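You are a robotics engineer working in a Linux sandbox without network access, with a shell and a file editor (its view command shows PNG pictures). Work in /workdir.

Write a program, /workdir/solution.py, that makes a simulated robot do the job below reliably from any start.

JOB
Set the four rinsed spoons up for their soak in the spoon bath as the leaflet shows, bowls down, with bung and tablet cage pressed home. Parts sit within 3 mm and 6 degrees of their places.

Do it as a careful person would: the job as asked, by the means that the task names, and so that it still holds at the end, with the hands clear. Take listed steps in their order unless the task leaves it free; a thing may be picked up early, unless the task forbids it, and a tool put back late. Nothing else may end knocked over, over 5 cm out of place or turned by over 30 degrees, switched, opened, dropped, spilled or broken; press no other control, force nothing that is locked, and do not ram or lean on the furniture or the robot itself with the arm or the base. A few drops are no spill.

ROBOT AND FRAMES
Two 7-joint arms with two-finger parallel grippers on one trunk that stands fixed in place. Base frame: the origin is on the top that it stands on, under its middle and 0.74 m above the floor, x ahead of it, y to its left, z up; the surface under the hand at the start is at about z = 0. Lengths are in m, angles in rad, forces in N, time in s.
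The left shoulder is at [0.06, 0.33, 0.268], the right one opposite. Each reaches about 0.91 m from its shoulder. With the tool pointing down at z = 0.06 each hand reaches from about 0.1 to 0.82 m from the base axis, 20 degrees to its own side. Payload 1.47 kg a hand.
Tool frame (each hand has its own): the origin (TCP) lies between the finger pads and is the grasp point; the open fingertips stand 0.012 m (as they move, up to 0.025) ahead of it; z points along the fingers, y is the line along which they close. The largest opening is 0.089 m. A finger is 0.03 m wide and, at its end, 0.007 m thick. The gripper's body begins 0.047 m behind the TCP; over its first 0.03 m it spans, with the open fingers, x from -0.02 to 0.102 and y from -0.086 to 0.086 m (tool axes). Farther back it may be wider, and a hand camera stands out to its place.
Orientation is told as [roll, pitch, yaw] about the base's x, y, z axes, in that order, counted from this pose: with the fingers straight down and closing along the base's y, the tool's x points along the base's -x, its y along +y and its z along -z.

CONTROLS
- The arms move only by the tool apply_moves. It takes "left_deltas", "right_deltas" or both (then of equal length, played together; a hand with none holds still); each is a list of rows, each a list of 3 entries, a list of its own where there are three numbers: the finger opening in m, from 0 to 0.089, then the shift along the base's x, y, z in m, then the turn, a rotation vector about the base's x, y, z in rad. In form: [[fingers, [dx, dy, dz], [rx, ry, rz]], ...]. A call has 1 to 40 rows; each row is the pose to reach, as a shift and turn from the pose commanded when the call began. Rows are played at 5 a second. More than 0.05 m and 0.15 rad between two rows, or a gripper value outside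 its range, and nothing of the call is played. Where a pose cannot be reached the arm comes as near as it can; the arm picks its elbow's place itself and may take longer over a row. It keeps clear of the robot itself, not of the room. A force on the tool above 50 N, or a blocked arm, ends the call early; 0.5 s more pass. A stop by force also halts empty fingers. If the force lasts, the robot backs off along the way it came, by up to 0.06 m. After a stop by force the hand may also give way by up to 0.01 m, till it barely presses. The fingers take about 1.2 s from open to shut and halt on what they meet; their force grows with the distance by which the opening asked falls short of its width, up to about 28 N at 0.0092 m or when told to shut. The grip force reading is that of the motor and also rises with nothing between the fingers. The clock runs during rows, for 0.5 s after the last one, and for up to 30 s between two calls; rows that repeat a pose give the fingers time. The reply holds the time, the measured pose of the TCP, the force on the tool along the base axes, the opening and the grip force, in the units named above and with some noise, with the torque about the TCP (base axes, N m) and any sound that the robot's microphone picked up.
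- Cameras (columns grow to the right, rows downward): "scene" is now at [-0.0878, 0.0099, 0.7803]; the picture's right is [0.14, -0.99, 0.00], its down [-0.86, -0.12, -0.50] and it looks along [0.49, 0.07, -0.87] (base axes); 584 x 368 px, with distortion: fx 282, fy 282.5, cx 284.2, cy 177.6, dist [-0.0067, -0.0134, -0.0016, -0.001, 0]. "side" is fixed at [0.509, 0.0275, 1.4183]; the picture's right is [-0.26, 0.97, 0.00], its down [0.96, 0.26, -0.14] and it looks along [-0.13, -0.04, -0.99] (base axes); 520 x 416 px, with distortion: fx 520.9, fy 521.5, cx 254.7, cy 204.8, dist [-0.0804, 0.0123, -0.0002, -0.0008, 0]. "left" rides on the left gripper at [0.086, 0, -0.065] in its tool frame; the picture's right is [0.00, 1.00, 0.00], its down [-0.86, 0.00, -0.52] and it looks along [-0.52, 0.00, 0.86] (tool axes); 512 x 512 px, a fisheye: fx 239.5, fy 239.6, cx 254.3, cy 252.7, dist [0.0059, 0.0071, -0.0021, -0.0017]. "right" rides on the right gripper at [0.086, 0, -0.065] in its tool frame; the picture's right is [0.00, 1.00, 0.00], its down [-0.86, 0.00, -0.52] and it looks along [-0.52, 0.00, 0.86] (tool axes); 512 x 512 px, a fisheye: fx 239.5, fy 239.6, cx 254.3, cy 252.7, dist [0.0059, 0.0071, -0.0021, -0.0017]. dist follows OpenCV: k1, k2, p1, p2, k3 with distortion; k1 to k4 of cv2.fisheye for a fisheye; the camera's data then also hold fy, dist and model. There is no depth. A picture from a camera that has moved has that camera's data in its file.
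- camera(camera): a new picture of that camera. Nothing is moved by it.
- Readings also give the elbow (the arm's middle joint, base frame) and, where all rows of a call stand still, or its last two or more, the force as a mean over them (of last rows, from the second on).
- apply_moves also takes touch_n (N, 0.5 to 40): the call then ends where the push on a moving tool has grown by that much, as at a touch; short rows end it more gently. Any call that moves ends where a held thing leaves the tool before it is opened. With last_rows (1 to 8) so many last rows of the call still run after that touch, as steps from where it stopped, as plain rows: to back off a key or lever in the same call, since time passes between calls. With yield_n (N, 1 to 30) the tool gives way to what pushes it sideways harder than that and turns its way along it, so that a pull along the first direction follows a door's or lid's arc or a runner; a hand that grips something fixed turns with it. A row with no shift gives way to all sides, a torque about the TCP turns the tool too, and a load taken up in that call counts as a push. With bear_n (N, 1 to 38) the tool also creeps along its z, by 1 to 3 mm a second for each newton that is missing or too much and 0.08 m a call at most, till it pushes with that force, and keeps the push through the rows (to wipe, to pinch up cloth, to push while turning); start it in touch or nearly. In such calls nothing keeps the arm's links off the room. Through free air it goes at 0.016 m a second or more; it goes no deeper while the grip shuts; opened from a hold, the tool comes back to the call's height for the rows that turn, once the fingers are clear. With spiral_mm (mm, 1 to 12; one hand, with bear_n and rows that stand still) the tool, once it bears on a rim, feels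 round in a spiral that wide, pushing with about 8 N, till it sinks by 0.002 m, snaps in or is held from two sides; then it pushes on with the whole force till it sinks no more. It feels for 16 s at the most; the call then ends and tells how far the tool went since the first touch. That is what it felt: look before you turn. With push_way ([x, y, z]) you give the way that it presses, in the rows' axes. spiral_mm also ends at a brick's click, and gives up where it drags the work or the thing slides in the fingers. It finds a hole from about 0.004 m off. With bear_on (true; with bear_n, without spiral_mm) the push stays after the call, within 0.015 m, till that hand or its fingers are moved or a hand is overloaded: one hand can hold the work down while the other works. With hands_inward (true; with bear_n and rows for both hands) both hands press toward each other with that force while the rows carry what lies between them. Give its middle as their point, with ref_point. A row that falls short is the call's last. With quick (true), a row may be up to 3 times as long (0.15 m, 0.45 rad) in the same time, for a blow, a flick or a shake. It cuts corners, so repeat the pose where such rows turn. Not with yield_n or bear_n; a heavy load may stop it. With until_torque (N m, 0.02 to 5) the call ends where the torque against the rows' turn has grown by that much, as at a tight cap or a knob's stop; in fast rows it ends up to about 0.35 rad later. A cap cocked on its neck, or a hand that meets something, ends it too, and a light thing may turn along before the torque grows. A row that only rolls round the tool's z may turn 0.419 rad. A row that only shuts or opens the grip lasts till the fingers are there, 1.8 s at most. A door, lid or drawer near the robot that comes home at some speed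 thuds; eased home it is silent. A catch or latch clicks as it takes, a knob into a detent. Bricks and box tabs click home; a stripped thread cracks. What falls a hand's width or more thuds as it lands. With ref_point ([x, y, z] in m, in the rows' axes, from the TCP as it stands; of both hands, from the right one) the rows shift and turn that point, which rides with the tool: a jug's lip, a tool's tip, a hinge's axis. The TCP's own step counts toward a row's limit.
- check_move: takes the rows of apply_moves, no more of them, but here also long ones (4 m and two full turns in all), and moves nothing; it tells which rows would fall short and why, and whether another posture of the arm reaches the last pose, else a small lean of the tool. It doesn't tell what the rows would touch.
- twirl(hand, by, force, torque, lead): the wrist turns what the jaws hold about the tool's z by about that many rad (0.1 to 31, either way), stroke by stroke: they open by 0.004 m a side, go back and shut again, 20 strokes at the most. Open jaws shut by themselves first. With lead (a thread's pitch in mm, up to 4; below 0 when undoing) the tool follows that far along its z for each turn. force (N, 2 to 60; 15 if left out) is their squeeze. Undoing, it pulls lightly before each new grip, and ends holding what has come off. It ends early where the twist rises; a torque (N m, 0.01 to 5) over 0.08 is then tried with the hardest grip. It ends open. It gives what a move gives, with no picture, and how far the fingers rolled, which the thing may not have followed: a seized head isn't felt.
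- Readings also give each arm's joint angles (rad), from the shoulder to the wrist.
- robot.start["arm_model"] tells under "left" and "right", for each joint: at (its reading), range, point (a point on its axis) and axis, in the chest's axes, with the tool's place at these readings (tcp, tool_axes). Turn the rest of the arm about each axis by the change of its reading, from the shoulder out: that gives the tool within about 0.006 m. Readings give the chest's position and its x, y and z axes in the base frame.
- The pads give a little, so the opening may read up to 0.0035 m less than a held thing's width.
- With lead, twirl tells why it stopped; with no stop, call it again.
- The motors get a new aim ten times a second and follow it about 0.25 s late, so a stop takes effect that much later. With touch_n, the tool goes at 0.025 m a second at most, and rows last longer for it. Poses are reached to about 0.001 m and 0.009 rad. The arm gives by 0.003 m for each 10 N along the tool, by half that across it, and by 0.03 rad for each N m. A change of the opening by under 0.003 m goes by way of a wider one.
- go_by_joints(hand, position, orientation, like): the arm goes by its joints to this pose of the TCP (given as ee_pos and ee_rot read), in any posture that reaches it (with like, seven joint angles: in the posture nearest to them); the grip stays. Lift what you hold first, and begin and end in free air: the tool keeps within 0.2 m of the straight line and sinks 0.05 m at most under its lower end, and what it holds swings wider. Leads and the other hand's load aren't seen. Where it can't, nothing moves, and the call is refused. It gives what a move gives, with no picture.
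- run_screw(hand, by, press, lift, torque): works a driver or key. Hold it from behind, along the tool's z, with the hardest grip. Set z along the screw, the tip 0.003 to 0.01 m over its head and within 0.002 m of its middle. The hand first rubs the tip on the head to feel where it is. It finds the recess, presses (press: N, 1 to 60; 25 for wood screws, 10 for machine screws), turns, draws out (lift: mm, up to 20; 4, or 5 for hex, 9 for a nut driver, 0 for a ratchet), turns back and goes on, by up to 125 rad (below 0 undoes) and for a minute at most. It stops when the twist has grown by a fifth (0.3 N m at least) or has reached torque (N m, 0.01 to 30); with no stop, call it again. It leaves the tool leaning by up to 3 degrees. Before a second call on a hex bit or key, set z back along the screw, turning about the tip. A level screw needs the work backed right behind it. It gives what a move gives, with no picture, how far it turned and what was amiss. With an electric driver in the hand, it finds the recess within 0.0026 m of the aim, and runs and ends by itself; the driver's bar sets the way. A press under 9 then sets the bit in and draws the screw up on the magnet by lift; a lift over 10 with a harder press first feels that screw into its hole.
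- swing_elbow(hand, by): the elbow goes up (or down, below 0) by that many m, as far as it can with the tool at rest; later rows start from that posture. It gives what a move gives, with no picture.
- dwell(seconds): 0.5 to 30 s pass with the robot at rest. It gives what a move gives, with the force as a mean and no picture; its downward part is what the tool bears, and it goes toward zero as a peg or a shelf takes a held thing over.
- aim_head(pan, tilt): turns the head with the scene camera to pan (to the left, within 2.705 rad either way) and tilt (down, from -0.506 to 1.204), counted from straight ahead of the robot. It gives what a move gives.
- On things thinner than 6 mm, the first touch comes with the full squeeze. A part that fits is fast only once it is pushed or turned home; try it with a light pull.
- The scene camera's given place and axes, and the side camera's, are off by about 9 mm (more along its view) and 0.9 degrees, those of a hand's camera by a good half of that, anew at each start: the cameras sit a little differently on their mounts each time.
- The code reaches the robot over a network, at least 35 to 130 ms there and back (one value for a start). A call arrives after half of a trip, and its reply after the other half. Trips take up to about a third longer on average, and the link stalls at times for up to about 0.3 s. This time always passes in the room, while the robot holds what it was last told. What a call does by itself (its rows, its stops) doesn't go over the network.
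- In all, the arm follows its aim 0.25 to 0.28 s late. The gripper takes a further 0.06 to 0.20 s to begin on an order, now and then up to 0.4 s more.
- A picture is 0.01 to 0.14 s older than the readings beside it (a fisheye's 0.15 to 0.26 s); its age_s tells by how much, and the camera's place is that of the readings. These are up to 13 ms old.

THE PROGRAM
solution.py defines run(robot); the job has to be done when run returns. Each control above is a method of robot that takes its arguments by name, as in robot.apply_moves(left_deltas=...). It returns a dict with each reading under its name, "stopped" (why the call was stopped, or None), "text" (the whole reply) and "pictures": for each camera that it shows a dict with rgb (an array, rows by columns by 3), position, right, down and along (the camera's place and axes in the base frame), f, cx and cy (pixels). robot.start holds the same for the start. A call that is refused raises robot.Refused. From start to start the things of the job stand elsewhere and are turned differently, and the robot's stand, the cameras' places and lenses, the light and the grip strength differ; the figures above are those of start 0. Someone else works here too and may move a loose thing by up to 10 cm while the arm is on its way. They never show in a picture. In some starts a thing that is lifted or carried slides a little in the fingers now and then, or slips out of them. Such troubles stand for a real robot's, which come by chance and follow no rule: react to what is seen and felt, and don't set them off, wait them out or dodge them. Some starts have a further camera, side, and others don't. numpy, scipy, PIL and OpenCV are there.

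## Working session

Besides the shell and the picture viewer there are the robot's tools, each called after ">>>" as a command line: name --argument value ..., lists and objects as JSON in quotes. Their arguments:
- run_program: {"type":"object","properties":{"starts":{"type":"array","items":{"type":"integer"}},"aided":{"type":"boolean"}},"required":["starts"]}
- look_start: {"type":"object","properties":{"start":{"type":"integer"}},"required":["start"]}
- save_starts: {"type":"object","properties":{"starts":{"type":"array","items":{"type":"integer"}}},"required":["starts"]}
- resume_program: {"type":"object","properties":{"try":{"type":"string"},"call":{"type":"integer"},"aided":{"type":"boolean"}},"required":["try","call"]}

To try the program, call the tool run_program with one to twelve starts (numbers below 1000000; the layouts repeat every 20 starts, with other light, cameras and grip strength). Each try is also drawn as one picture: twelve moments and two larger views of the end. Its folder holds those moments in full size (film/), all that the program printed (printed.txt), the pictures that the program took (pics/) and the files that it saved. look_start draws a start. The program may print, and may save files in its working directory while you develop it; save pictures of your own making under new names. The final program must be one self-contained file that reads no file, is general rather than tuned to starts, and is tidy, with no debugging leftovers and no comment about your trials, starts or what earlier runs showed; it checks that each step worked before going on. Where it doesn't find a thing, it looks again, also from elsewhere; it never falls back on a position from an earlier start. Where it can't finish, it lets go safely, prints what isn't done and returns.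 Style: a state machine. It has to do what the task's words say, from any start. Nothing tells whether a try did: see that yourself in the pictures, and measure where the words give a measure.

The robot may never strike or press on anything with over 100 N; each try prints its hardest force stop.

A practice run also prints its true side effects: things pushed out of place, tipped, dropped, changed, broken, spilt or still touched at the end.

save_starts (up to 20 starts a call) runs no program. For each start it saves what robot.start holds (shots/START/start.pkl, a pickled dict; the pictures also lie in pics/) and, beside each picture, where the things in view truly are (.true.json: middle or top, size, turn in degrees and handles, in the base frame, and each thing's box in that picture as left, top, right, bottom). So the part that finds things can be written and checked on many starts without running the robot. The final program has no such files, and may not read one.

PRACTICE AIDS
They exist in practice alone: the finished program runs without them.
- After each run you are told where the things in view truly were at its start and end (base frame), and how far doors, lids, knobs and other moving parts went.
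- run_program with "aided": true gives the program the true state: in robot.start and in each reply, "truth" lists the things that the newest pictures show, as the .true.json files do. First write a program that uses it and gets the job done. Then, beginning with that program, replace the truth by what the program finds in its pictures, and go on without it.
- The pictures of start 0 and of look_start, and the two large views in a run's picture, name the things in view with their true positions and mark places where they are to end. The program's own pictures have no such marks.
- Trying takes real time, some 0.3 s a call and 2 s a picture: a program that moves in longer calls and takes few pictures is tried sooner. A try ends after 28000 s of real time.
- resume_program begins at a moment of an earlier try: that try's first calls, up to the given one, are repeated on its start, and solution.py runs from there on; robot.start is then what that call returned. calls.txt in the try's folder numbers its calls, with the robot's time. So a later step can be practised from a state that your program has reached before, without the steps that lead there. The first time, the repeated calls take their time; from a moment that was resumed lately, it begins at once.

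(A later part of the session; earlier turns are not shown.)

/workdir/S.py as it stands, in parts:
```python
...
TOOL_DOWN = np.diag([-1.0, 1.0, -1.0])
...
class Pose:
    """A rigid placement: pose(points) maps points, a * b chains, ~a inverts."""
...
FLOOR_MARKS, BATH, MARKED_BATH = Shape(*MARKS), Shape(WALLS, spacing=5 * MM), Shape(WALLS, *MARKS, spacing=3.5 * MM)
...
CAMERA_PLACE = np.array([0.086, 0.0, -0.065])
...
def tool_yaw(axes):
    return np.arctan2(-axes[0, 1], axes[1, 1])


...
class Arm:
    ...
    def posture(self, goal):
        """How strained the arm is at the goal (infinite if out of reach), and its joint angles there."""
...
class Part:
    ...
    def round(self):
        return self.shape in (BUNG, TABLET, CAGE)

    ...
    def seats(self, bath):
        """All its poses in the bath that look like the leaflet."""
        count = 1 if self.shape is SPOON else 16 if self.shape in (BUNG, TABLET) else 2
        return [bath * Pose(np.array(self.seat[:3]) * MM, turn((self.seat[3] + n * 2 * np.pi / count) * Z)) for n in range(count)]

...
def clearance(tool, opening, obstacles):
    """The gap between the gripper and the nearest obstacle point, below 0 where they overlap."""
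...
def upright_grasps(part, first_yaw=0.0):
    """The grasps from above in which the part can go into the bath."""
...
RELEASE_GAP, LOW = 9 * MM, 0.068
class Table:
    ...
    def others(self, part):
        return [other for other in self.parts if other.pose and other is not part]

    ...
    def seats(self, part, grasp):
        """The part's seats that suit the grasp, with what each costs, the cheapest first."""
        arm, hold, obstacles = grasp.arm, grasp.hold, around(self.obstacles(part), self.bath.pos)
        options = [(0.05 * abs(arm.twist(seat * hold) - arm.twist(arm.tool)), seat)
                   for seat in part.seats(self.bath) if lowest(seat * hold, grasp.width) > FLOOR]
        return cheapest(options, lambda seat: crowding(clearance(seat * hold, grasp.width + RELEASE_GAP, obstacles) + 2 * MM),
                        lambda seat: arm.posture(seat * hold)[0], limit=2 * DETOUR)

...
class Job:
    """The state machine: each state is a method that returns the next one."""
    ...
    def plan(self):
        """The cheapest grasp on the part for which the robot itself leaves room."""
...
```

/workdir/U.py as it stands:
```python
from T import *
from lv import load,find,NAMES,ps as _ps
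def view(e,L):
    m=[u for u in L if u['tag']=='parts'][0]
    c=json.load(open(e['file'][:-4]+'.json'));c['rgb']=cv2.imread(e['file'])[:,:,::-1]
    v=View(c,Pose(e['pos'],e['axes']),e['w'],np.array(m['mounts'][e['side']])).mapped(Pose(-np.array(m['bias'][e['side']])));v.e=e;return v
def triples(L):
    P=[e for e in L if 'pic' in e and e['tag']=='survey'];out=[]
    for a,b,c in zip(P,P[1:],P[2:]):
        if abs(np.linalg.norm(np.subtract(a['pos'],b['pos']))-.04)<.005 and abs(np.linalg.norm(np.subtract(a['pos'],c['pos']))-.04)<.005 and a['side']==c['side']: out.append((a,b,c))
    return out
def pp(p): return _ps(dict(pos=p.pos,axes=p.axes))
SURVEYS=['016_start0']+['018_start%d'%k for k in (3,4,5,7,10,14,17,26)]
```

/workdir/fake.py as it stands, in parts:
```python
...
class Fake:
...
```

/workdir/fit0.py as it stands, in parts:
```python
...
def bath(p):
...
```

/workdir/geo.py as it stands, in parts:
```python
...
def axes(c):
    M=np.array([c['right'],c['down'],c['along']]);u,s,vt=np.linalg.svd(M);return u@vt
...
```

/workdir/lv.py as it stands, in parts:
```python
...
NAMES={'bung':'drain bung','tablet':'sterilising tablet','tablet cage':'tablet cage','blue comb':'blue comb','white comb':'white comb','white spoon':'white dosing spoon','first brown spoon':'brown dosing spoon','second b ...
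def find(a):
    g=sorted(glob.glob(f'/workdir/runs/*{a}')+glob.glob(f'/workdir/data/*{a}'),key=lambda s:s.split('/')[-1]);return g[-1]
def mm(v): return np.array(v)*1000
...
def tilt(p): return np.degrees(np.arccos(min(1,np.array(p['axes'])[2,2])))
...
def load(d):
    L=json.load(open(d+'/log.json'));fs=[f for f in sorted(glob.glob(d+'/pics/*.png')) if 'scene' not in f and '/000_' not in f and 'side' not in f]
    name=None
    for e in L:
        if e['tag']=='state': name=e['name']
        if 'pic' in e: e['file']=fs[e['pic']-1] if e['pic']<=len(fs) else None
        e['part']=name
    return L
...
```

```bash
cd /workdir && cat > seq.py <<'E'
"""seq.py run part : truth and plan sequence of one part"""
from lv import *
L=load(find(sys.argv[1]));name=sys.argv[2];last=None;out=[]
for e in L:
    if e['part']!=name: continue
    t=e['tag']
    if 'pic' in e:
        for u in e['truth']:
            if u['name']==NAMES[name]:
                s=f"T{mm(u['centre']).astype(int).tolist()}y{u['yaw']:.0f}t{u['tilt']}"
                if s!=last and ('brown' not in name): out.append(s)
                last=s
    elif t=='state' and e['state'] not in('choose','inspect','reach'): out.append(e['state']+(f"@{e['n']}" if e['state'] in('find','carry','put_back') else ''))
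    elif t=='plan':
        a=np.array(e['tool']['axes']);out.append(f"\n plan({e['side'][0]}{'' if e['upright'] else ' P'} p{np.arcsin(a[2,0]):.1f} w{e['width']*1000:.0f} g{e['gap']*1000:.0f})")
    elif t=='judged' and e['found'] and e['views']>3: out.append(f"q{e['found'][0][0]:.2f}/t{tilt(e['found'][0][1]):.0f}")
    elif t=='call' and e['last'] and e['last'][0]==0 and e['last'][1]==[0,0,0] and (not out or out[-1]=='grip'): out.append(f"w{e['w']*1000:.1f}")
    elif t=='giveup': out.append('GIVEUP '+e['why'])
print(' '.join(out))
E
for s in 5 7 4; do echo "# $s"; python3 seq.py 020_start$s bung | cut -c1-260; done; echo "# 14";python3 seq.py 020_start14 "tablet cage" | cut -c1-260
```

```text
# 5

 plan(l p0.0 w16 g2) T[360, 32, 8]y145t0 grip w21.5 withdraw find@118 T[360, 32, 8]y144t0 q1.19/t177 
 plan(r P p-0.4 w27 g-1) grip w26.5 put_back@166 find@176 T[485, 389, 8]y105t180 q1.21/t178 
 plan(l P p-0.6 w27 g34) 
 plan(l P p-0.2 w27 g34) 
 plan(l P p-0.2 w27 g17) grip w25.9 put_back@238 find@249 T[538, 331, 8]y-100t180 q1.40/t178 
 plan(l P p-0.6 w27 g27) 
 plan(l P p-0.4 w27 g16) grip w26.2 put_back@307 find@319 T[545, 329, 8]y-177t180 q1.46/t179 
 plan(l P p-0.6 w27 g27) 
 plan(l P p-0.4 w27 g26) grip w26.4 put_back@376 find@387 T[544, 330, 8]y6t180 q1.33/t178 
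 plan(l P p-0.4 w27 g20) grip w26.8 put_back@436 find@447 T[548, 316, 10]y161t121 q0.42/t121 q0.50/t170 q0.48/t174 q0.90/t119 
 plan(l P p-0.4 w27 g26) grip w26.8 put_back@618 find@629 T[512, 339, 8]y152t0 q1.18/t0 
 plan(l p0.0 w16 g34) grip w15.9 carry@679 align T[212, 2, 94]y109t1 T[209, 2, 46]y109t1 insert release T[210, 2, 15]y109t0
# 7

 plan(r p0.0 w16 g16) T[412, -216, 8]y30t0 grip w15.8 carry@116 put_back@118 dropped find@118 T[410, -179, 8]y-17t180 q1.32/t179 
 plan(l P p-0.2 w27 g11) grip w26.2 put_back@171 find@182 T[630, 298, 8]y175t180 q1.58/t179 
 plan(l P p-0.4 w27 g29) 
 plan(l P p-0.4 w27 g17) 
 plan(l P p-0.2 w27 g21) 
 plan(l P p-0.2 w27 g34) 
 plan(l P p-0.4 w27 g34) grip w26.5 put_back@270 find@281 T[633, 301, 8]y5t180 q1.63/t179 
 plan(l P p-0.4 w27 g21) grip w26.4 put_back@347 dropped find@351 T[589, 407, 8]y33t180 q1.19/t0 
 plan(l p0.0 w16 g13) grip w16.9 carry@406 align T[254, -15, 88]y41t178 T[256, -15, 41]y41t178 insert missed carry@420 align T[257, -16, 94]y41t178 T[256, -15, 47]y41t178 insert missed carry@431 align T[256, -15, 93]y41t178 T[256, -15, 46]y41t178 insert missed
# 4

 plan(r p0.0 w16 g10) T[488, -209, 8]y79t0 grip w15.4 carry@117 put_back@123 dropped find@123 T[428, -153, 8]y50t0 q1.41/t0 
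 plan(r p0.0 w16 g17) grip w15.6 carry@173 put_back@177 dropped find@177 T[390, -153, 8]y-72t180 q1.02/t177 
 plan(r P p-0.2 w27 g5) grip w26.4 put_back@225 dropped find@230 T[406, -201, 8]y-157t0 q1.14/t0 
 plan(r p0.0 w16 g11) grip w15.7 carry@278 align T[254, 43, 93]y-143t4 T[255, 43, 45]y-143t4 insert release T[253, 42, 15]y-143t0
# 14

 plan(l p0.0 w36 g10) T[397, 361, 9]y-56t0 grip w36.9 carry@182 put_back@187 dropped find@187 T[374, 378, 9]y146t180 q0.52/t175 q0.78/t0 
 plan(l p0.0 w36 g5) withdraw find@289 q0.46/t180 q0.50/t180 q0.58/t179 
 plan(l P p-0.6 w36 g6) T[392, 315, 9]y149t180 grip w0.0 withdraw find@424 q0.41/t179 q0.64/t0 
 plan(l p0.0 w36 g6) withdraw find@542 q0.43/t180 q0.41/t180 q0.31/t179 q0.57/t179 
 plan(l P p-0.6 w37 g2) 
 plan(r P p-0.2 w37 g3) grip w36.4 put_back@740 find@795 T[603, -154, 9]y-67t180 q0.91/t0 
 plan(r p0.0 w36 g34) withdraw find@858 q0.86/t179 
 plan(r P p-0.5 w37 g34) 
 plan(r P p-0.2 w37 g15) 
 plan(l P p-0.5 w37 g18) grip w36.9 put_back@927 find@954 T[544, -239, 9]y28t0 q1.05/t0 
 plan(r p0.0 w36 g29) grip w36.2 carry@996 align T[328, 94, 93]y89t0 T[329, 93, 47]y89t0 insert release T[330, 93, 15]y88t0
```

```bash
cd /workdir && python3 lv.py 020_start5 101 119 | cut -c1-200; echo; python3 lv.py 020_start3 101 122 | cut -c1-200; echo;  python3 lv.py 020_start4 800 835 | cut -c1-220
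```

```text
101 go_by r t134 [ 300.1 -499.4  360.3] [-0.0, -0.0, -1.9] w88.9 [ 0.7 -0.6  1. ]
   sight tablet cage | 1.25 [310.4 412.6   0.7] y70.5 t0.0 | 0.13 [ 308.4 -102.6   15.7] y141.1 t0.0 | 0.09 [185.3 499.9  -1. ] y27.0 t0.0
   sight tablet | 1.13 [341.9 130.7  -0.4] y-0.0 t0.0 | 0.24 [297.  223.2   1.2] y-0.0 t0.0 | 0.23 [171.3 223.6   1.5] y-0.0 t0.0
   sight bung | 1.22 [359.8  32.1  -0.6] y0.0 t0.0 | 0.19 [ 142.4 -266.8    4.6] y-0.0 t0.0 | 0.16 [ 145.2 -106.     8.2] y0.0 t0.0
   sight white spoon | 1.06 [ 233.6 -157.6   24.4] y-0.0 t0.0 | 0.25 [194.9 190.6   2.1] y-6.2 t0.0 | 0.22 [317.4  79.3  -2. ] y89.9 t0.0
   sight first brown spoon | 1.55 [ 233.3 -102.5   22.5] y-0.0 t0.0 | 1.37 [ 233.3 -267.7   22.5] y-0.1 t0.1 | 0.51 [311.6 -27.7  22.2] y-92.7 t0.0
   sight second brown spoon | 1.37 [ 233.3 -267.7   22.5] y-0.1 t0.1 | 0.20 [ 321.8 -194.    22.5] y-100.5 t0.0 | 0.20 [ 366.8 -314.6   22.5] y141.5 t0.0
   sight red spoon | 1.58 [ 233.2 -212.6   22.5] y-0.0 t0.0 | 0.19 [ 110.5 -418.3   -1.1] y0.7 t0.0 | 0.18 [ 108.1 -417.4   -1.3] y-2.0 t0.0
   sight weight bar | 0.83 [232.6 320.4   3.1] y-0.3 t0.1 | 0.51 [308.1  69.7   4.8] y92.5 t0.2 | 0.46 [309.1  45.4   4.5] y92.4 t0.1
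   sight blue comb | 0.80 [177.3 191.3  -0.3] y178.5 t0.2 | 0.33 [224.3 190.1   0.2] y-1.5 t0.2 | 0.33 [130.1 192.5  -0.5] y178.4 t0.2
   sight white comb | 0.85 [233.6 275.6   3.1] y-0.0 t0.1 | 0.48 [280.6 275.6   3.1] y0.0 t0.1 | 0.46 [307.8  50.2   7. ] y92.5 t0.1
101 == choose None None
101 == reach bung [359.8  32.1   0. ] y0.0 t0.0
102 check every row is in reach
103 check every row is in reach
104 check every row is in reach
   plan left [359.8  32.1  33.2] [ 0.   0.  33.2] gap 2
105 check every row is in reach
106 apply l t162 [361.6  36.  221. ] [0.01, -0.0, 2.62] w26.0 [-0.4  0.2 -0.8]
107 apply l t163 [360.1  33.2 141.8] [0.0, -0.0, 2.62] w26.0 [-0.2 -0.4  0. ]
109 pic 33 l | spoon bat [200.  51.  26.] y-88.0 t0 f0 | drain bun [360.  32.   8.] y145.0 t0 f0
   refine bung [358.8  32.3  -0.1] y-0.0 t0.0 0.54
110 apply l t168 [357.5  29.7  80.9] [-0.0, 0.0, 2.62] w26.0 [ 0.1 -0.3 -0.1] {'touch_n': 5}
112 pic 34 l | spoon bat [200.  51.  26.] y-88.0 t0 f0 | drain bun [360.  32.   8.] y145.0 t0 f0
   refine bung [358.7  32.3  -0.4] y-0.0 t0.0 0.58
112 == grip bung [358.7  32.3  -0.4] y-0.0 t0.0
113 apply l t170 [359.   30.4  76. ] [-0.0, 0.0, 2.62] w26.0 [ 0.2 -0.5  0.9]
114 apply l t173 [358.5  31.   31.6] [-0.0, 0.0, 2.62] w26.0 [-0.2 -0.1  0.1] {'touch_n': 4}
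115 apply l t175 [358.5  31.   31.2] [-0.0, 0.0, 2.62] w21.5 [-0.3  0.6 -0.1]
116 apply l t175 [358.5  31.1  31.2] [-0.0, 0.0, 2.62] w21.5 [-0.3 -0.2  0.1]
117 apply l t177 [358.5  31.1  31.2] [-0.0, 0.0, 2.62] w25.4 [-0.6  0.  -0.7]
117 == withdraw bung 
118 apply l t179 [359.3  31.1 138. ] [-0.0, 0.0, 2.62] w25.4 [ 0.3 -0.5 -0.2]
118 == find bung [358.7  32.3  -0.4] y-0.0 t0.0
119 apply l t181 [356.8  31.6 279.8] [0.0, 0.0, 2.62] w25.4 [-0.6 -0.9  1.1]

101 go_by r t125 [ 300.1 -499.8  359.9] [0.0, 0.0, -1.9] w88.7 [ 0.6 -0.4  0.3]
   sight tablet cage | 1.14 [543.6 332.8  -0. ] y152.9 t0.0 | 0.13 [237.1 380.5  -0.2] y91.4 t0.0 | 0.07 [237.3 450.   -0.2] y4.5 t0.0
   sight tablet | 1.22 [401.7 -57.3  -0.5] y0.1 t0.0 | 0.25 [351.3 276.3   2.9] y-0.0 t0.0 | 0.22 [214.8 277.9   0.4] y0.0 t0.0
   sight bung | 1.17 [ 135.2 -163.9    0.1] y0.0 t0.0 | 0.18 [ 195.  -323.3    5.7] y-0.0 t0.0 | 0.13 [ 362.1 -140.2    7.8] y-0.0 t0.0
   sight white spoon | 1.02 [ 282.6 -207.4   24.6] y-0.0 t0.0 | 0.26 [365.4  17.   -0.3] y-88.3 t0.0 | 0.25 [364.9  -1.4   1.2] y-90.3 t0.0
   sight first brown spoon | 1.69 [ 282.4 -152.4   22.7] y-0.0 t0.0 | 1.56 [ 282.2 -317.4   23.3] y-0.1 t0.1 | 0.26 [ 415.7 -364.2   23.5] y141.5 t0.0
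   sight second brown spoon | 1.56 [ 282.2 -317.4   23.3] y-0.1 t0.1 | 0.26 [ 415.7 -364.2   23.5] y141.5 t0.0 | 0.20 [ 335.4 -245.8   23.3] y-73.2 t0.0
   sight red spoon | 1.64 [ 282.2 -262.5   23.1] y-0.1 t0.1 | 0.16 [ 171.9 -469.7    0.4] y9.9 t0.0 | 0.15 [ 232.4 -449.5   -1.9] y-148.7 t0.0
   sight weight bar | 0.86 [288.4 306.1  -0.8] y7.9 t0.1 | 0.30 [360.2  41.1   2.3] y84.2 t0.1 | 0.28 [522.3 106.4   3.1] y86.7 t0.1
   sight blue comb | 0.90 [283.8 180.8   2.8] y0.1 t0.1 | 0.40 [330.8 180.9   2.8] y-0.1 t0.0 | 0.33 [236.7 180.8   2.9] y0.1 t0.1
   sight white comb | 0.98 [283.9 225.7   3.5] y0.1 t0.0 | 0.56 [237.1 225.7   3.4] y0.0 t0.0 | 0.56 [331.1 225.7   3.5] y0.0 t0.0
101 == choose None None
101 == reach bung [ 135.2 -163.9    0. ] y0.0 t0.0
102 check every row is in reach
103 check left hand would fall short: row 1 (row 1: the arm would meet the other
104 check every row is in reach
105 check left hand would fall short: row 1 (row 1: the arm would meet the other
106 check every row is in reach
107 check left hand would fall short: row 1 (row 1: the arm would meet the other
108 check every row is in reach
109 check left hand would fall short: row 1 (row 1: the arm would meet the other
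110 check every row is in reach
111 check left hand would fall short: row 1 (row 1: the arm would meet the other
112 check every row is in reach
113 check left hand would fall short: row 1 (row 1: the arm would meet the other
114 check every row is in reach
115 check left hand would fall short: row 1 (row 1: the arm would meet the other
116 check every row is in reach
117 check left hand would fall short: row 1 (row 1: the arm would meet the robot
118 check every row is in reach
119 check left hand would fall short: row 1 (row 1: the arm would meet the other
120 check every row is in reach
121 check left hand would fall short: row 1 (row 1: the arm would meet the other
122 check every row is in reach

800 pic 124 l | spoon bat [208.  19.  26.] y17.0 t0 f0 | white com [226. -44.  23.] y17.0 t0 f6
   bath True [206.8  19.1  -0.4] y16.9 t0.1
   refine white comb [224.8 -45.1   5.9] y16.9 t0.1 0.57
800 == choose white comb [224.8 -45.1   5.9] y16.9 t0.1
800 == reach white spoon [ 283.4 -207.8   23. ] y0.0 t0.0
801 apply l t1050 [224.5 -43.  279.9] [-0.0, 0.01, 0.29] w59.8 [ 0.6  0.1 -0.1]
802 go_by l t1054 [299.7 500.3 359.7] [0.0, 0.0, 1.9] w59.8 [-0.5  0.7  0.1]
803 check every row is in reach
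804 check every row is in reach
   plan right [ 295.9 -207.8   47.6] [12.5  0.  24.6] gap 6
805 check every row is in reach
806 apply r t1058 [ 295.9 -206.6  218.6] [0.0, -0.0, -3.14] w26.9 [-0.2  0.1  0.1]
807 apply r t1059 [ 297.8 -207.1  159.5] [0.0, -0.0, -3.14] w26.9 [0.5 0.7 0.2]
809 pic 125 r | spoon bat [208.  19.  26.] y17.0 t0 f0 | white dos [ 284. -207.   34.] y0.0 t180 f23
   refine white spoon [ 284.  -207.7   23. ] y0.1 t0.0 0.56
810 apply r t1063 [ 296.6 -208.7   98.8] [0.0, 0.0, -3.14] w26.9 [-0.2 -0.5  0.2] {'touch_n': 5}
812 pic 126 r | spoon bat [208.  19.  26.] y17.0 t0 f0 | white dos [ 284. -207.   34.] y0.0 t180 f23
   refine white spoon [ 284.3 -207.8   23.6] y0.1 t0.1 0.59
812 == grip white spoon [ 284.3 -207.8   23.6] y0.1 t0.1
813 apply r t1065 [ 295.6 -207.9   94.4] [0.0, 0.0, -3.14] w26.9 [-0.4  0.4 -0.2]
814 apply r t1068 [ 297.3 -208.5   49.5] [0.0, 0.0, -3.14] w26.9 [-0.2 -0.3  0.7] {'touch_n': 4}
815 apply r t1070 [ 297.3 -208.6   49.4] [0.0, 0.0, -3.14] w9.1 [ 0.2  0.2 -0.6]
816 apply r t1071 [ 297.3 -208.6   49.4] [0.0, 0.0, -3.14] w9.1 [-0.3  0.2 -0.3]
816 == carry white spoon 
817 apply r t1072 [ 297.7 -207.6  108.7] [0.0, 0.0, -3.14] w9.1 [-0.6 -0.2  0.3]
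817 == put_back white spoon 
818 apply r t1073 [ 296.8 -207.5  109.7] [0.0, 0.0, -3.14] w9.1 [-0.3 -0.9 -0.4]
819 check every row is in reach
820 check every row is in reach
821 apply r t1077 [419.8  28.9 112.5] [-0.01, 0.0, -1.57] w0.0 [-0.6  0.   0.5] thud
822 apply r t1078 [419.6  29.  112.4] [-0.01, 0.0, -1.57] w0.0 [ 0.1 -0.2  0.4] {'touch_n': 4} stopped in row 1 (right hand):
823 apply r t1079 [419.6  29.1 112.4] [-0.01, 0.0, -1.57] w26.6 [-0.3 -0.1 -0.2]
824 apply r t1080 [420.5  28.2 141.7] [-0.0, 0.0, -1.57] w26.6 [0.  0.5 0.1]
824 == find white spoon [419.4  16.   86.6] y89.9 t0.4
825 check every row is in reach
826 check every row is in reach
827 apply r t1082 [420.5  28.4 145. ] [-0.01, 0.0, -1.57] w88.6 [ 0.7  0.  -0.3]
828 apply r t1085 [327.6 -39.2 144.3] [-0.0, 0.45, -2.37] w88.6 [ 0.1 -0.2 -0.6]
830 pic 127 r | spoon bat [208.  19.  26.] y17.0 t0 f0 | white dos [404. -10.   3.] y111.0 t6 f-18
831 apply r t1087 [381.6 -67.7 142.8] [-0.0, 0.45, -2.37] w88.6 [ 0.4  0.  -0.4]
833 pic 128 r | spoon bat [208.  19.  26.] y17.0 t0 f0 | white dos [404. -10.   3.] y111.0 t6 f-18
834 apply r t1090 [378.1  -8.6 143.9] [0.0, 0.45, -2.38] w88.6 [ 0.9 -0.2 -0.7]
```

```bash
cd /workdir && python3 lv.py 020_start3 122 175 | grep -v check | cut -c1-200 | head -30; cat fake.py T.py; cat > W.py <<'E'
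from U import *
from fake import Fake
def world(d,n=None):
    """Job with the table as it was at the last find/inspect/reach state up to call n"""
    dd=find(d);L=load(dd);m=[u for u in L if u['tag']=='parts'][0]
    j=Job(Fake('data/012_start4',int(d.split('start')[1])%20));T=j.table
    z=np.load(dd+'/clutter.npz');T.clutter=z['clutter'].astype(float);T.fixtures=z['fixtures'].astype(float);T.bath=Pose(**m['bath'])
    for p in T.parts:
        q=m['poses'][p.name];p.origin=p.pose=q and Pose(**q)
    T.overview=[view(t[0],L) for t in triples(L)]
    S=[e for e in L if e['tag']=='state' and 'poses' in e and n is not None and e['n']<=n]
    if S:
        e=S[-1];T.bath=Pose(**e['bath'])
        for p in T.parts:
            q=e['poses'][p.name];p.pose=q and Pose(**q);p.seated=p.name in e['seated']
            if p.name==e['name']: j.part=p;p.level=e['level']
    return j,T,L
E
cat > tmp_a.py <<'E'
from W import *
j,T,L=world('020_start4',800);p=j.part;print(p.name)
seat=p.seats(T.bath)[0];print(pp(seat))
sets=dict(clutter=T.clutter,fix=T.fixtures,bath=T.bath(BATH.points),parts=np.concatenate([o.pose(o.shape.cloud) for o in T.others(p)]))
for g in upright_grasps(p):
    if g.opening<0.025: continue
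    t=seat*g.hold
    print('yaw %.0f pitch %.2f'%(np.degrees(tool_yaw(t.axes)),np.arcsin(t.axes[2,0])),{k:round(1000*clearance(t,g.width+RELEASE_GAP,v),1) for k,v in sets.items()},[round(a.posture(t)[0],2) for a in j.arms])
E
python3 tmp_a.py
```

```text
   plan left [ 133.2 -163.5   32.7] [-2.   0.3 32.7] gap 5
140 apply l t155 [340.1 167.3 360.8] [-0.0, 0.0, 1.9] w33.6 [-0.2  1.1  0.4]
141 apply l t159 [339.6 167.  140.3] [0.0, 0.2, -0.17] w33.6 [-0.2  0.8  0. ]
142 apply l t162 [ 155.9 -167.4  137.7] [0.0, 0.2, -0.16] w33.6 [ 0.5 -0.2 -0.5]
144 pic 33 l | spoon bat [249.  30.  26.] y-92.0 t0 f0 | drain bun [ 136. -164.    8.] y-11.0 t0 f0
   refine bung [ 137.  -163.4   -0.2] y0.0 t0.0 0.45
145 apply l t166 [ 144.2 -164.6   80.2] [-0.0, 0.2, -0.16] w33.6 [-0.4  0.2  1. ] {'touch_n': 5}
147 pic 34 l | spoon bat [249.  30.  26.] y-92.0 t0 f0 | drain bun [ 136. -164.    8.] y-11.0 t0 f0
   refine bung [ 137.1 -163.5   -0.7] y-0.0 t0.0 0.54
147 == grip bung [ 137.1 -163.5   -0.7] y-0.0 t0.0
148 apply l t168 [ 142.9 -164.1   74.2] [0.0, 0.2, -0.16] w33.6 [ 0.3 -1.   0. ]
149 apply l t171 [ 134.6 -163.2   31.8] [-0.0, 0.2, -0.16] w33.6 [ 0.3 -0.3  0.7] {'touch_n': 4}
150 apply l t172 [ 134.7 -163.2   31.8] [-0.0, 0.2, -0.16] w0.1 [0.8 0.3 0.4]
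151 apply l t173 [ 134.7 -163.2   31.8] [-0.0, 0.2, -0.16] w0.1 [-0.1  0.4 -0.6]
152 apply l t175 [ 134.7 -163.2   31.8] [-0.0, 0.2, -0.16] w34.1 [-0.1  0.2  0.4]
152 == withdraw bung 
153 apply l t177 [ 157.1 -167.5  138.6] [-0.0, 0.2, -0.16] w34.1 [ 0.7  0.6 -0.4]
153 == find bung [ 137.1 -163.5   -0.7] y-0.0 t0.0
156 apply l t178 [ 157.7 -168.4  143.3] [0.0, 0.2, -0.16] w88.9 [ 0.4 -0.4 -0.5]
157 apply l t180 [ 341.8 -146.9  144.1] [-0.0, 0.2, -0.17] w88.9 [-0.8  0.1  0. ]
158 apply l t182 [ 339.8 -147.8  143.1] [-0.0, 0.45, 0.48] w88.9 [-0.5 -0.8  0.2]
159 apply l t184 [ 170.5 -127.7  143.2] [-0.0, 0.45, 0.48] w88.9 [-0.6  0.3  0. ]
161 pic 35 l | spoon bat [249.  30.  26.] y-92.0 t0 f0 | drain bun [104. -95.   8.] y-11.0 t0 f0
162 apply l t186 [ 225.6 -158.9  142.4] [0.0, 0.45, 0.48] w88.9 [-0.4 -0.8 -0.1]
164 pic 36 l | spoon bat [249.  30.  26.] y-92.0 t0 f0 | drain bun [104. -95.   8.] y-11.0 t0 f0
165 apply l t189 [224.4 -97.8 142.6] [0.0, 0.45, 0.48] w88.9 [-0.7 -0.6 -0.8]
167 pic 37 l | spoon bat [249.  30.  26.] y-92.0 t0 f0 | drain bun [104. -95.   8.] y-11.0 t0 f0
   sight bung | 1.01 [103.9 -93.9  10.5] y159.6 t174.8 | 0.96 [104.1 -93.8  -1.4] y-0.0 t0.0 | 0.72 [106.4 -93.3  16. ] y-0.5 t156.4
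170 apply l t195 [ 339.5 -110.8  142.4] [0.0, 0.45, 0.48] w88.9 [-0.6  0.4 -0.4]
171 apply l t199 [ 340.1 -111.3  143.7] [-0.0, -0.0, 2.38] w88.9 [0.2 0.1 0.4]
"""offline stand-in: kinematic robot that replays the pictures of a recorded survey"""
from T import *
import S
class Fake:
    class Refused(Exception): pass
    def __init__(s,d,start):
        s.start=pickle.load(open(f'shots/{start}/start.pkl','rb'));s.state={k:v for k,v in s.start.items() if k.startswith(('left','right'))};s.P=pics(d);s.i=0
    def r(s): return dict(s.state,stopped=None,time=0,text='')
    def go_by_joints(s,hand,position,orientation,like):
        s.state[hand+'_ee_pos']=position;s.state[hand+'_ee_rot']=orientation;return s.r()
    def apply_moves(s,**k):
        for h in('left','right'):
            if h+'_deltas' in k:
                g,d,r=k[h+'_deltas'][-1];s.state[h+'_ee_pos']=(np.array(s.state[h+'_ee_pos'])+d).tolist();s.state[h+'_grip_width']=g
                s.state[h+'_ee_rot']=(Rotation.from_rotvec(r)*Rotation.from_euler('xyz',s.state[h+'_ee_rot'])).as_euler('xyz').tolist()
        return s.r()
    def dwell(s,seconds): return s.r()
    def check_move(s,**k): return dict(text='ok')
    def camera(s,camera):
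        e=s.P[s.i];s.i+=1;c=json.load(open(e['file'][:-4]+'.json'));c['rgb']=cv2.imread(e['file'])[:,:,::-1];return dict(pictures={camera:c})
if __name__=='__main__':
    f=Fake(sys.argv[1],sys.argv[2]);j=Job(f);t=time.time();j.survey();print('survey',time.time()-t,len(j.clutter))
    for p in j.parts:
        j.part=p;t=time.time();g=j.plan();tool=p.pose*g.hold;t1=time.time()
        j.travel(g.arm,tool.nudged([0,0,-.11,0,0,0]))
        print(p.name,p.pose.pos*1000,g.arm.side,'yaw %.2f pitch %.2f'%(tool_yaw(tool.axes),np.arcsin(tool.axes[2,0])),g.hold.pos*1000,g.opening,'gap %.1f'%(1000*clearance(tool,g.opening,j.obstacles())),'%.1f %.1f'%(t1-t,time.time()-t1))
        print('    seats',[(round(c,1),round(1000*clearance(q*g.hold,g.width+RELEASE_GAP,j.obstacles()),1)) for c,q in j.best_seats(g.arm,g.hold,g.width,j.obstacles())])
        j.grasp=g;j.held=~g.hold;t=time.time();fp=j.free_places();print('    free',(fp[0]*j.held).pos*1000,round(time.time()-t,1));j.held=None
        p.pose=p.seats(j.bath)[0];p.seated=True
import sys,os,json,glob,time,pickle,numpy as np,cv2
np.set_printoptions(linewidth=200,suppress=True,precision=2)
src=''.join(open(f).read() for f in sorted(glob.glob('/workdir/src/[a-z]_*.py')))
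open('/workdir/S.py','w').write(src)
from S import *
from dat import pics
from mont import mont,enh,grid
RUNS=sorted(glob.glob('/workdir/data/01[01]_start*'))
def mkview(e,mounts):
    c=json.load(open(e['file'][:-4]+'.json'));c['rgb']=cv2.imread(e['file'])[:,:,::-1]
    v=View(c,Pose(e['pos'],e['axes']),e['w'],mounts[e['side']]);v.e=e;return v
def tpose(t):
    return Pose([*t['centre'][:2],t['foot_top_z'][0]],turn(np.radians(t['yaw'])*Z))
def truth0(P,name):
    for e in P:
        ts=[t for t in e['truth'] if t['name']==name]
        if ts: return ts
def draw(v,items,scale=2,box=None,mask=False):
    im=cv2.resize(enh(v.rgb[:,:,::-1]),None,fx=scale,fy=scale,interpolation=cv2.INTER_CUBIC)
    if mask:
        cs,_=cv2.findContours(cv2.resize(v.usable.astype(np.uint8),None,fx=scale,fy=scale,interpolation=cv2.INTER_NEAREST),cv2.RETR_LIST,cv2.CHAIN_APPROX_NONE);cv2.drawContours(im,cs,-1,(0,255,255),1)
    allp=[]
    for sh,p in items:
        i=sh.outline((~p)(v.camera.pos));q=(v.pixels(p(sh.points[i]))+.5)*scale-.5;allp.append(q)
        for u in q: cv2.circle(im,tuple((u*16).round().astype(int).tolist()),14,(0,0,255),-1,cv2.LINE_AA,4)
    if box:
        c=np.clip(np.median(allp[0],0),np.array(box)/2,512*scale-np.array(box)/2).astype(int);im=im[c[1]-box[1]//2:c[1]+box[1]//2,c[0]-box[0]//2:c[0]+box[0]//2]
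    return im
def groups(P):
    G=[]
    for e in P:
        if e['name'] is None: continue
        if e['tag']=='stereo' and (not G or G[-1][-1]['tag']!='stereo'): G.append([])
        if G: G[-1].append(e)
    return G
def part_truth(g,tag='near'):
    e=([e for e in g if e['tag']==tag] or [None])[0]
    ts=[t for t in e['truth'] if t['name']==e['name']] if e else []
    return min(ts,key=lambda t:np.linalg.norm(np.subtract(t['centre'],e['pos']))) if ts else None
SH={'drain bung':BUNG,'sterilising tablet':TABLET,'tablet cage':CAGE,'blue comb':comb(12.4),'white comb':comb(22.7),'steel weight bar':BAR,'white dosing spoon':SPOON,'brown dosing spoon':SPOON,'red dosing spoon':SPOON}
white spoon
[139.8  -2.7  24.7] y106.9 t0.1
yaw 107 pitch 0.00 {'clutter': np.float32(-16.9), 'fix': np.float32(-25.5), 'bath': np.float32(7.4), 'parts': np.float32(1.2)} [np.float64(0.0), np.float64(0.5)]
yaw 107 pitch 0.20 {'clutter': np.float32(-19.0), 'fix': np.float32(-33.1), 'bath': np.float32(6.0), 'parts': np.float32(1.5)} [np.float64(0.27), np.float64(1.14)]
yaw 107 pitch -0.20 {'clutter': np.float32(-16.8), 'fix': np.float32(-16.2), 'bath': np.float32(6.0), 'parts': np.float32(-1.4)} [np.float64(0.0), np.float64(0.21)]
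yaw 107 pitch 0.40 {'clutter': np.float32(-26.3), 'fix': np.float32(-33.1), 'bath': np.float32(6.0), 'parts': np.float32(-2.6)} [np.float64(0.65), np.float64(1.44)]
yaw 107 pitch -0.38 {'clutter': np.float32(-7.0), 'fix': np.float32(-6.6), 'bath': np.float32(-2.7), 'parts': np.float32(-2.9)} [np.float64(0.0), np.float64(1.62)]
yaw 107 pitch -0.55 {'clutter': np.float32(5.3), 'fix': np.float32(3.3), 'bath': np.float32(-17.8), 'parts': np.float32(-3.7)} [np.float64(0.0), np.float64(2.77)]
yaw 107 pitch 0.60 {'clutter': np.float32(-26.7), 'fix': np.float32(-33.1), 'bath': np.float32(1.2), 'parts': np.float32(-7.2)} [np.float64(4.03), np.float64(1.58)]
yaw 107 pitch 0.90 {'clutter': np.float32(-17.8), 'fix': np.float32(-64.3), 'bath': np.float32(-6.4), 'parts': np.float32(-10.8)} [np.float64(0.89), np.float64(1.64)]
yaw -73 pitch -0.00 {'clutter': np.float32(-20.7), 'fix': np.float32(-33.1), 'bath': np.float32(7.4), 'parts': np.float32(1.2)} [np.float64(2.41), np.float64(0.0)]
yaw -73 pitch 0.20 {'clutter': np.float32(-16.8), 'fix': np.float32(-33.1), 'bath': np.float32(6.0), 'parts': np.float32(-1.4)} [np.float64(3.36), np.float64(0.21)]
yaw -73 pitch -0.20 {'clutter': np.float32(-25.9), 'fix': np.float32(-31.0), 'bath': np.float32(6.0), 'parts': np.float32(1.5)} [np.float64(2.13), np.float64(0.02)]
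yaw -73 pitch 0.40 {'clutter': np.float32(-15.3), 'fix': np.float32(-33.1), 'bath': np.float32(6.0), 'parts': np.float32(-2.9)} [np.float64(2.34), np.float64(1.83)]
yaw -73 pitch -0.38 {'clutter': np.float32(-27.9), 'fix': np.float32(-25.7), 'bath': np.float32(5.3), 'parts': np.float32(-2.2)} [np.float64(2.44), np.float64(0.03)]
yaw -73 pitch -0.55 {'clutter': np.float32(-16.8), 'fix': np.float32(-38.6), 'bath': np.float32(-7.9), 'parts': np.float32(-6.1)} [np.float64(3.78), np.float64(0.04)]
yaw -73 pitch 0.60 {'clutter': np.float32(-10.1), 'fix': np.float32(-30.0), 'bath': np.float32(2.0), 'parts': np.float32(-3.9)} [np.float64(2.11), np.float64(3.02)]
yaw -73 pitch 0.90 {'clutter': np.float32(3.9), 'fix': np.float32(-15.0), 'bath': np.float32(-8.0), 'parts': np.float32(-5.6)} [np.float64(1.99), np.float64(4.09)]
```

```bash
cd /workdir && cat > tmp_a.py <<'E'
from W import *
import pickle
ims=[]
for s,side in ((0,'left'),(0,'right'),(12,'left'),(12,'right'),(9,'left'),(9,'right'),(16,'left'),(16,'right')):
    st=pickle.load(open(f'shots/{s}/start.pkl','rb'));c=st['pictures']['scene']
    tool=Pose(st[side+'_ee_pos'],Rotation.from_euler('xyz',st[side+'_ee_rot']).as_matrix()@TOOL_DOWN)
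    R=np.array([c['right'],c['down'],c['along']])
    def px(p):
        q=(np.asarray(p)-c['position'])@R.T
        return cv2.projectPoints(q.reshape(-1,1,3),np.zeros(3),np.zeros(3),np.array([[c['f'],0,c['cx']],[0,c['fy'],c['cy']],[0,0,1]]),np.array(c['dist']))[0].reshape(-1,2)
    k=4;im=cv2.resize(enh(np.ascontiguousarray(c['rgb'][:,:,::-1])),None,fx=k,fy=k,interpolation=cv2.INTER_CUBIC)
    box=[[-.02,-.086,-.047],[.102,-.086,-.047],[.102,.086,-.047],[-.02,.086,-.047]]
    cv2.polylines(im,[(px(tool(box))*k).astype(np.int32)],True,(0,0,255))
    cv2.circle(im,tuple((px(tool([CAMERA_PLACE]))[0]*k).astype(int).tolist()),4,(0,255,0))
    m=np.clip((px(tool([[.02,0,-.06]]))[0]*k).astype(int),200,[584*k-200,368*k-200]);ims.append(im[m[1]-200:m[1]+200,m[0]-200:m[0]+200])
cv2.imwrite('pics/a.png',np.vstack([np.hstack(ims[:4]),np.hstack(ims[4:])]))
ims=[]
for d in ('020_start4','020_start7','020_start3'):
    L=load(find(d))
    for e in L:
        if 'pic' in e and e['tag']=='take_over': ims.append(enh(cv2.imread(e['file'])))
cv2.imwrite('pics/b.png',np.vstack([np.hstack(ims[:3]),np.hstack(ims[6:9])]))
E
python3 tmp_a.py
```

```text
(no output)
```

View /workdir/pics/a.png

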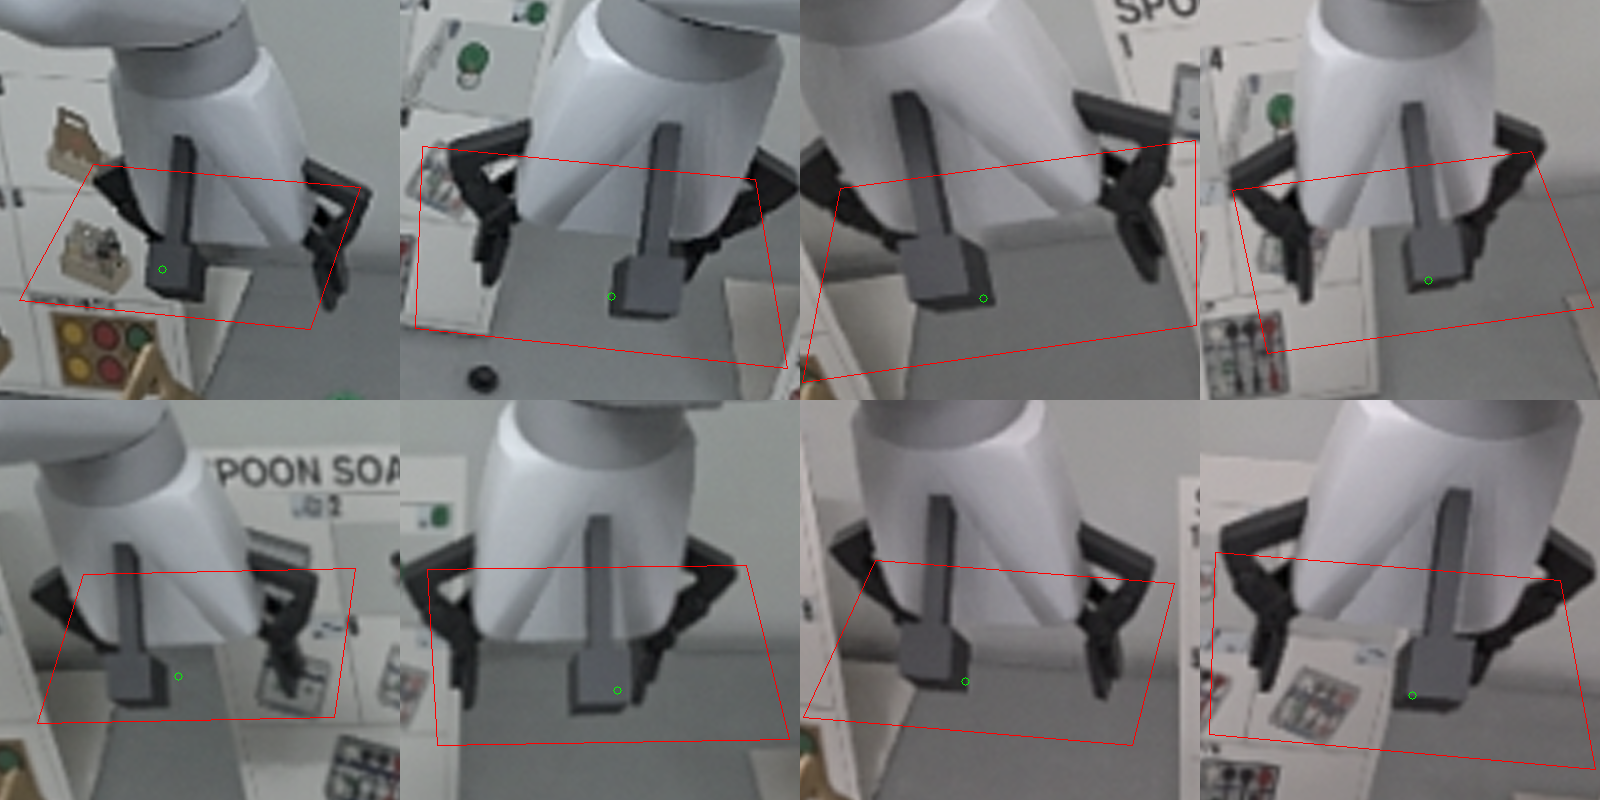

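View /workdir/pics/b.png

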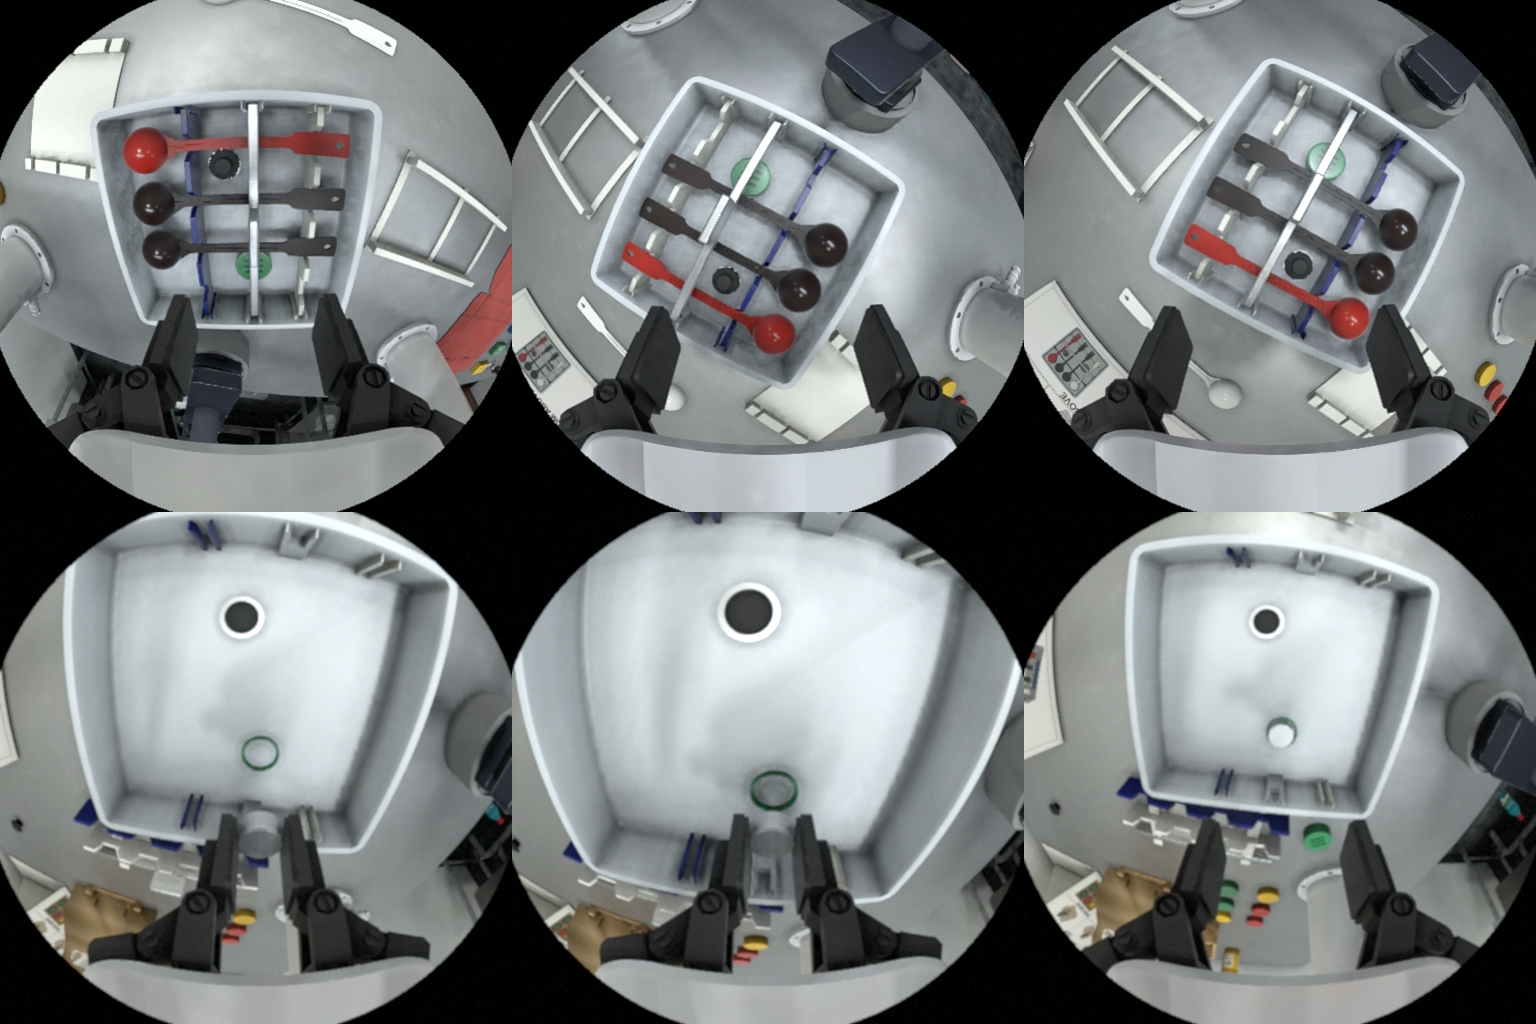

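```bash
cd /workdir && ls data/020_start4/pics | sed -n '1,12p;400,404p' | tr '\n' ' ' && sed -i "s|fs=\[f for f in sorted(glob.glob(d+'/pics/\*.png'))|fs=[f for f in sorted(glob.glob(d+'/pics/*.png'),key=lambda f:int(f.split('/')[-1].split('_')[0]))|" lv.py && python3 tmp_a.py
```

```text
000_left.json 000_left.png 000_right.json 000_right.png 000_scene.json 000_scene.png 000_side.json 000_side.png 005_left.json 005_left.png 008_left.json 008_left.png 892_right.png 899_right.json 899_right.png 906_right.json 906_right.png 
```

View /workdir/pics/b.png

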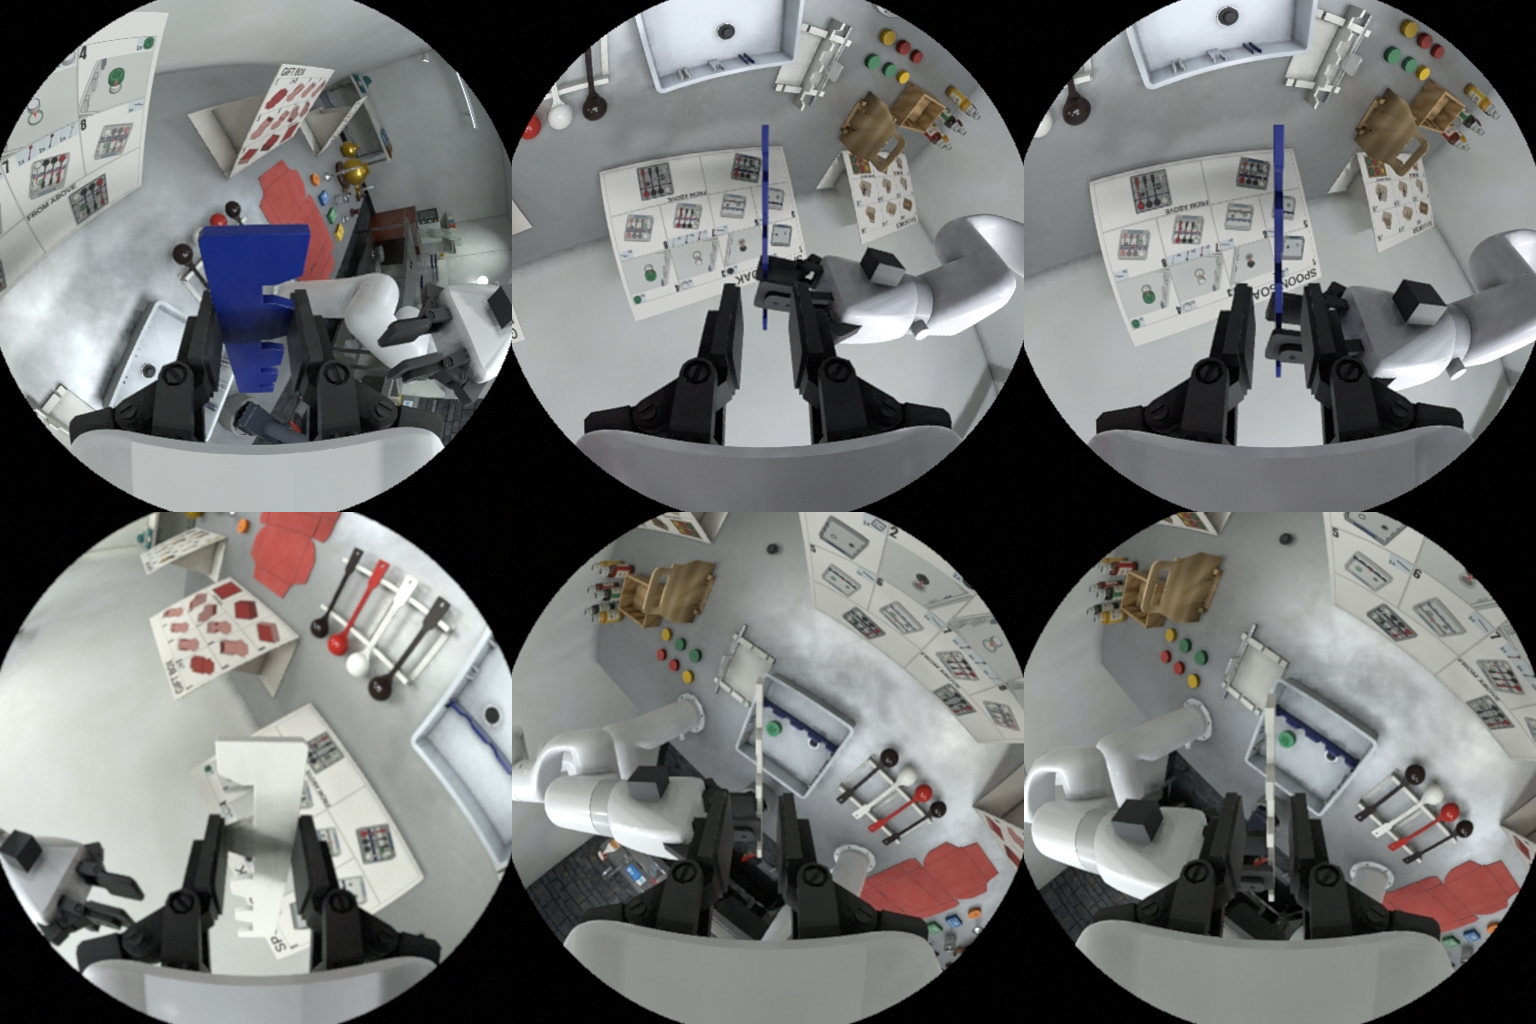

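```bash
cd /workdir && cat > tmp_a.py <<'E'
from W import *
import pickle
ims=[]
for s in range(20):
    st=pickle.load(open(f'shots/{s}/start.pkl','rb'));c=st['pictures']['scene']
    R=np.array([c['right'],c['down'],c['along']])
    xs,ys=np.mgrid[0.9:0.55:-0.002,0.6:-0.6:-0.003]
    q=(np.dstack([xs,ys,0*xs])-c['position'])@R.T
    p=cv2.projectPoints(q.reshape(-1,1,3),np.zeros(3),np.zeros(3),np.array([[c['f'],0,c['cx']],[0,c['fy'],c['cy']],[0,0,1]]),np.array(c['dist']))[0].reshape(*xs.shape,2).astype(np.float32)
    im=cv2.remap(np.ascontiguousarray(c['rgb'][:,:,::-1]),p,None,cv2.INTER_LINEAR);m=np.median(im);im=np.clip((im-m)*3+128,0,255).astype(np.uint8)
    for x in (0.7,0.75,0.8):
        r=int((0.9-x)/0.002)
        for c0 in (0,195,385): cv2.line(im,(c0,r),(c0+14,r),(0,0,255))
    cv2.putText(im,str(s),(5,20),0,0.7,(0,0,255),2);ims.append(im)
cv2.imwrite('pics/a.png',np.vstack([np.hstack(ims[i:i+4]) for i in range(0,20,4)]))
E
python3 tmp_a.py
```

```text
(no output)
```

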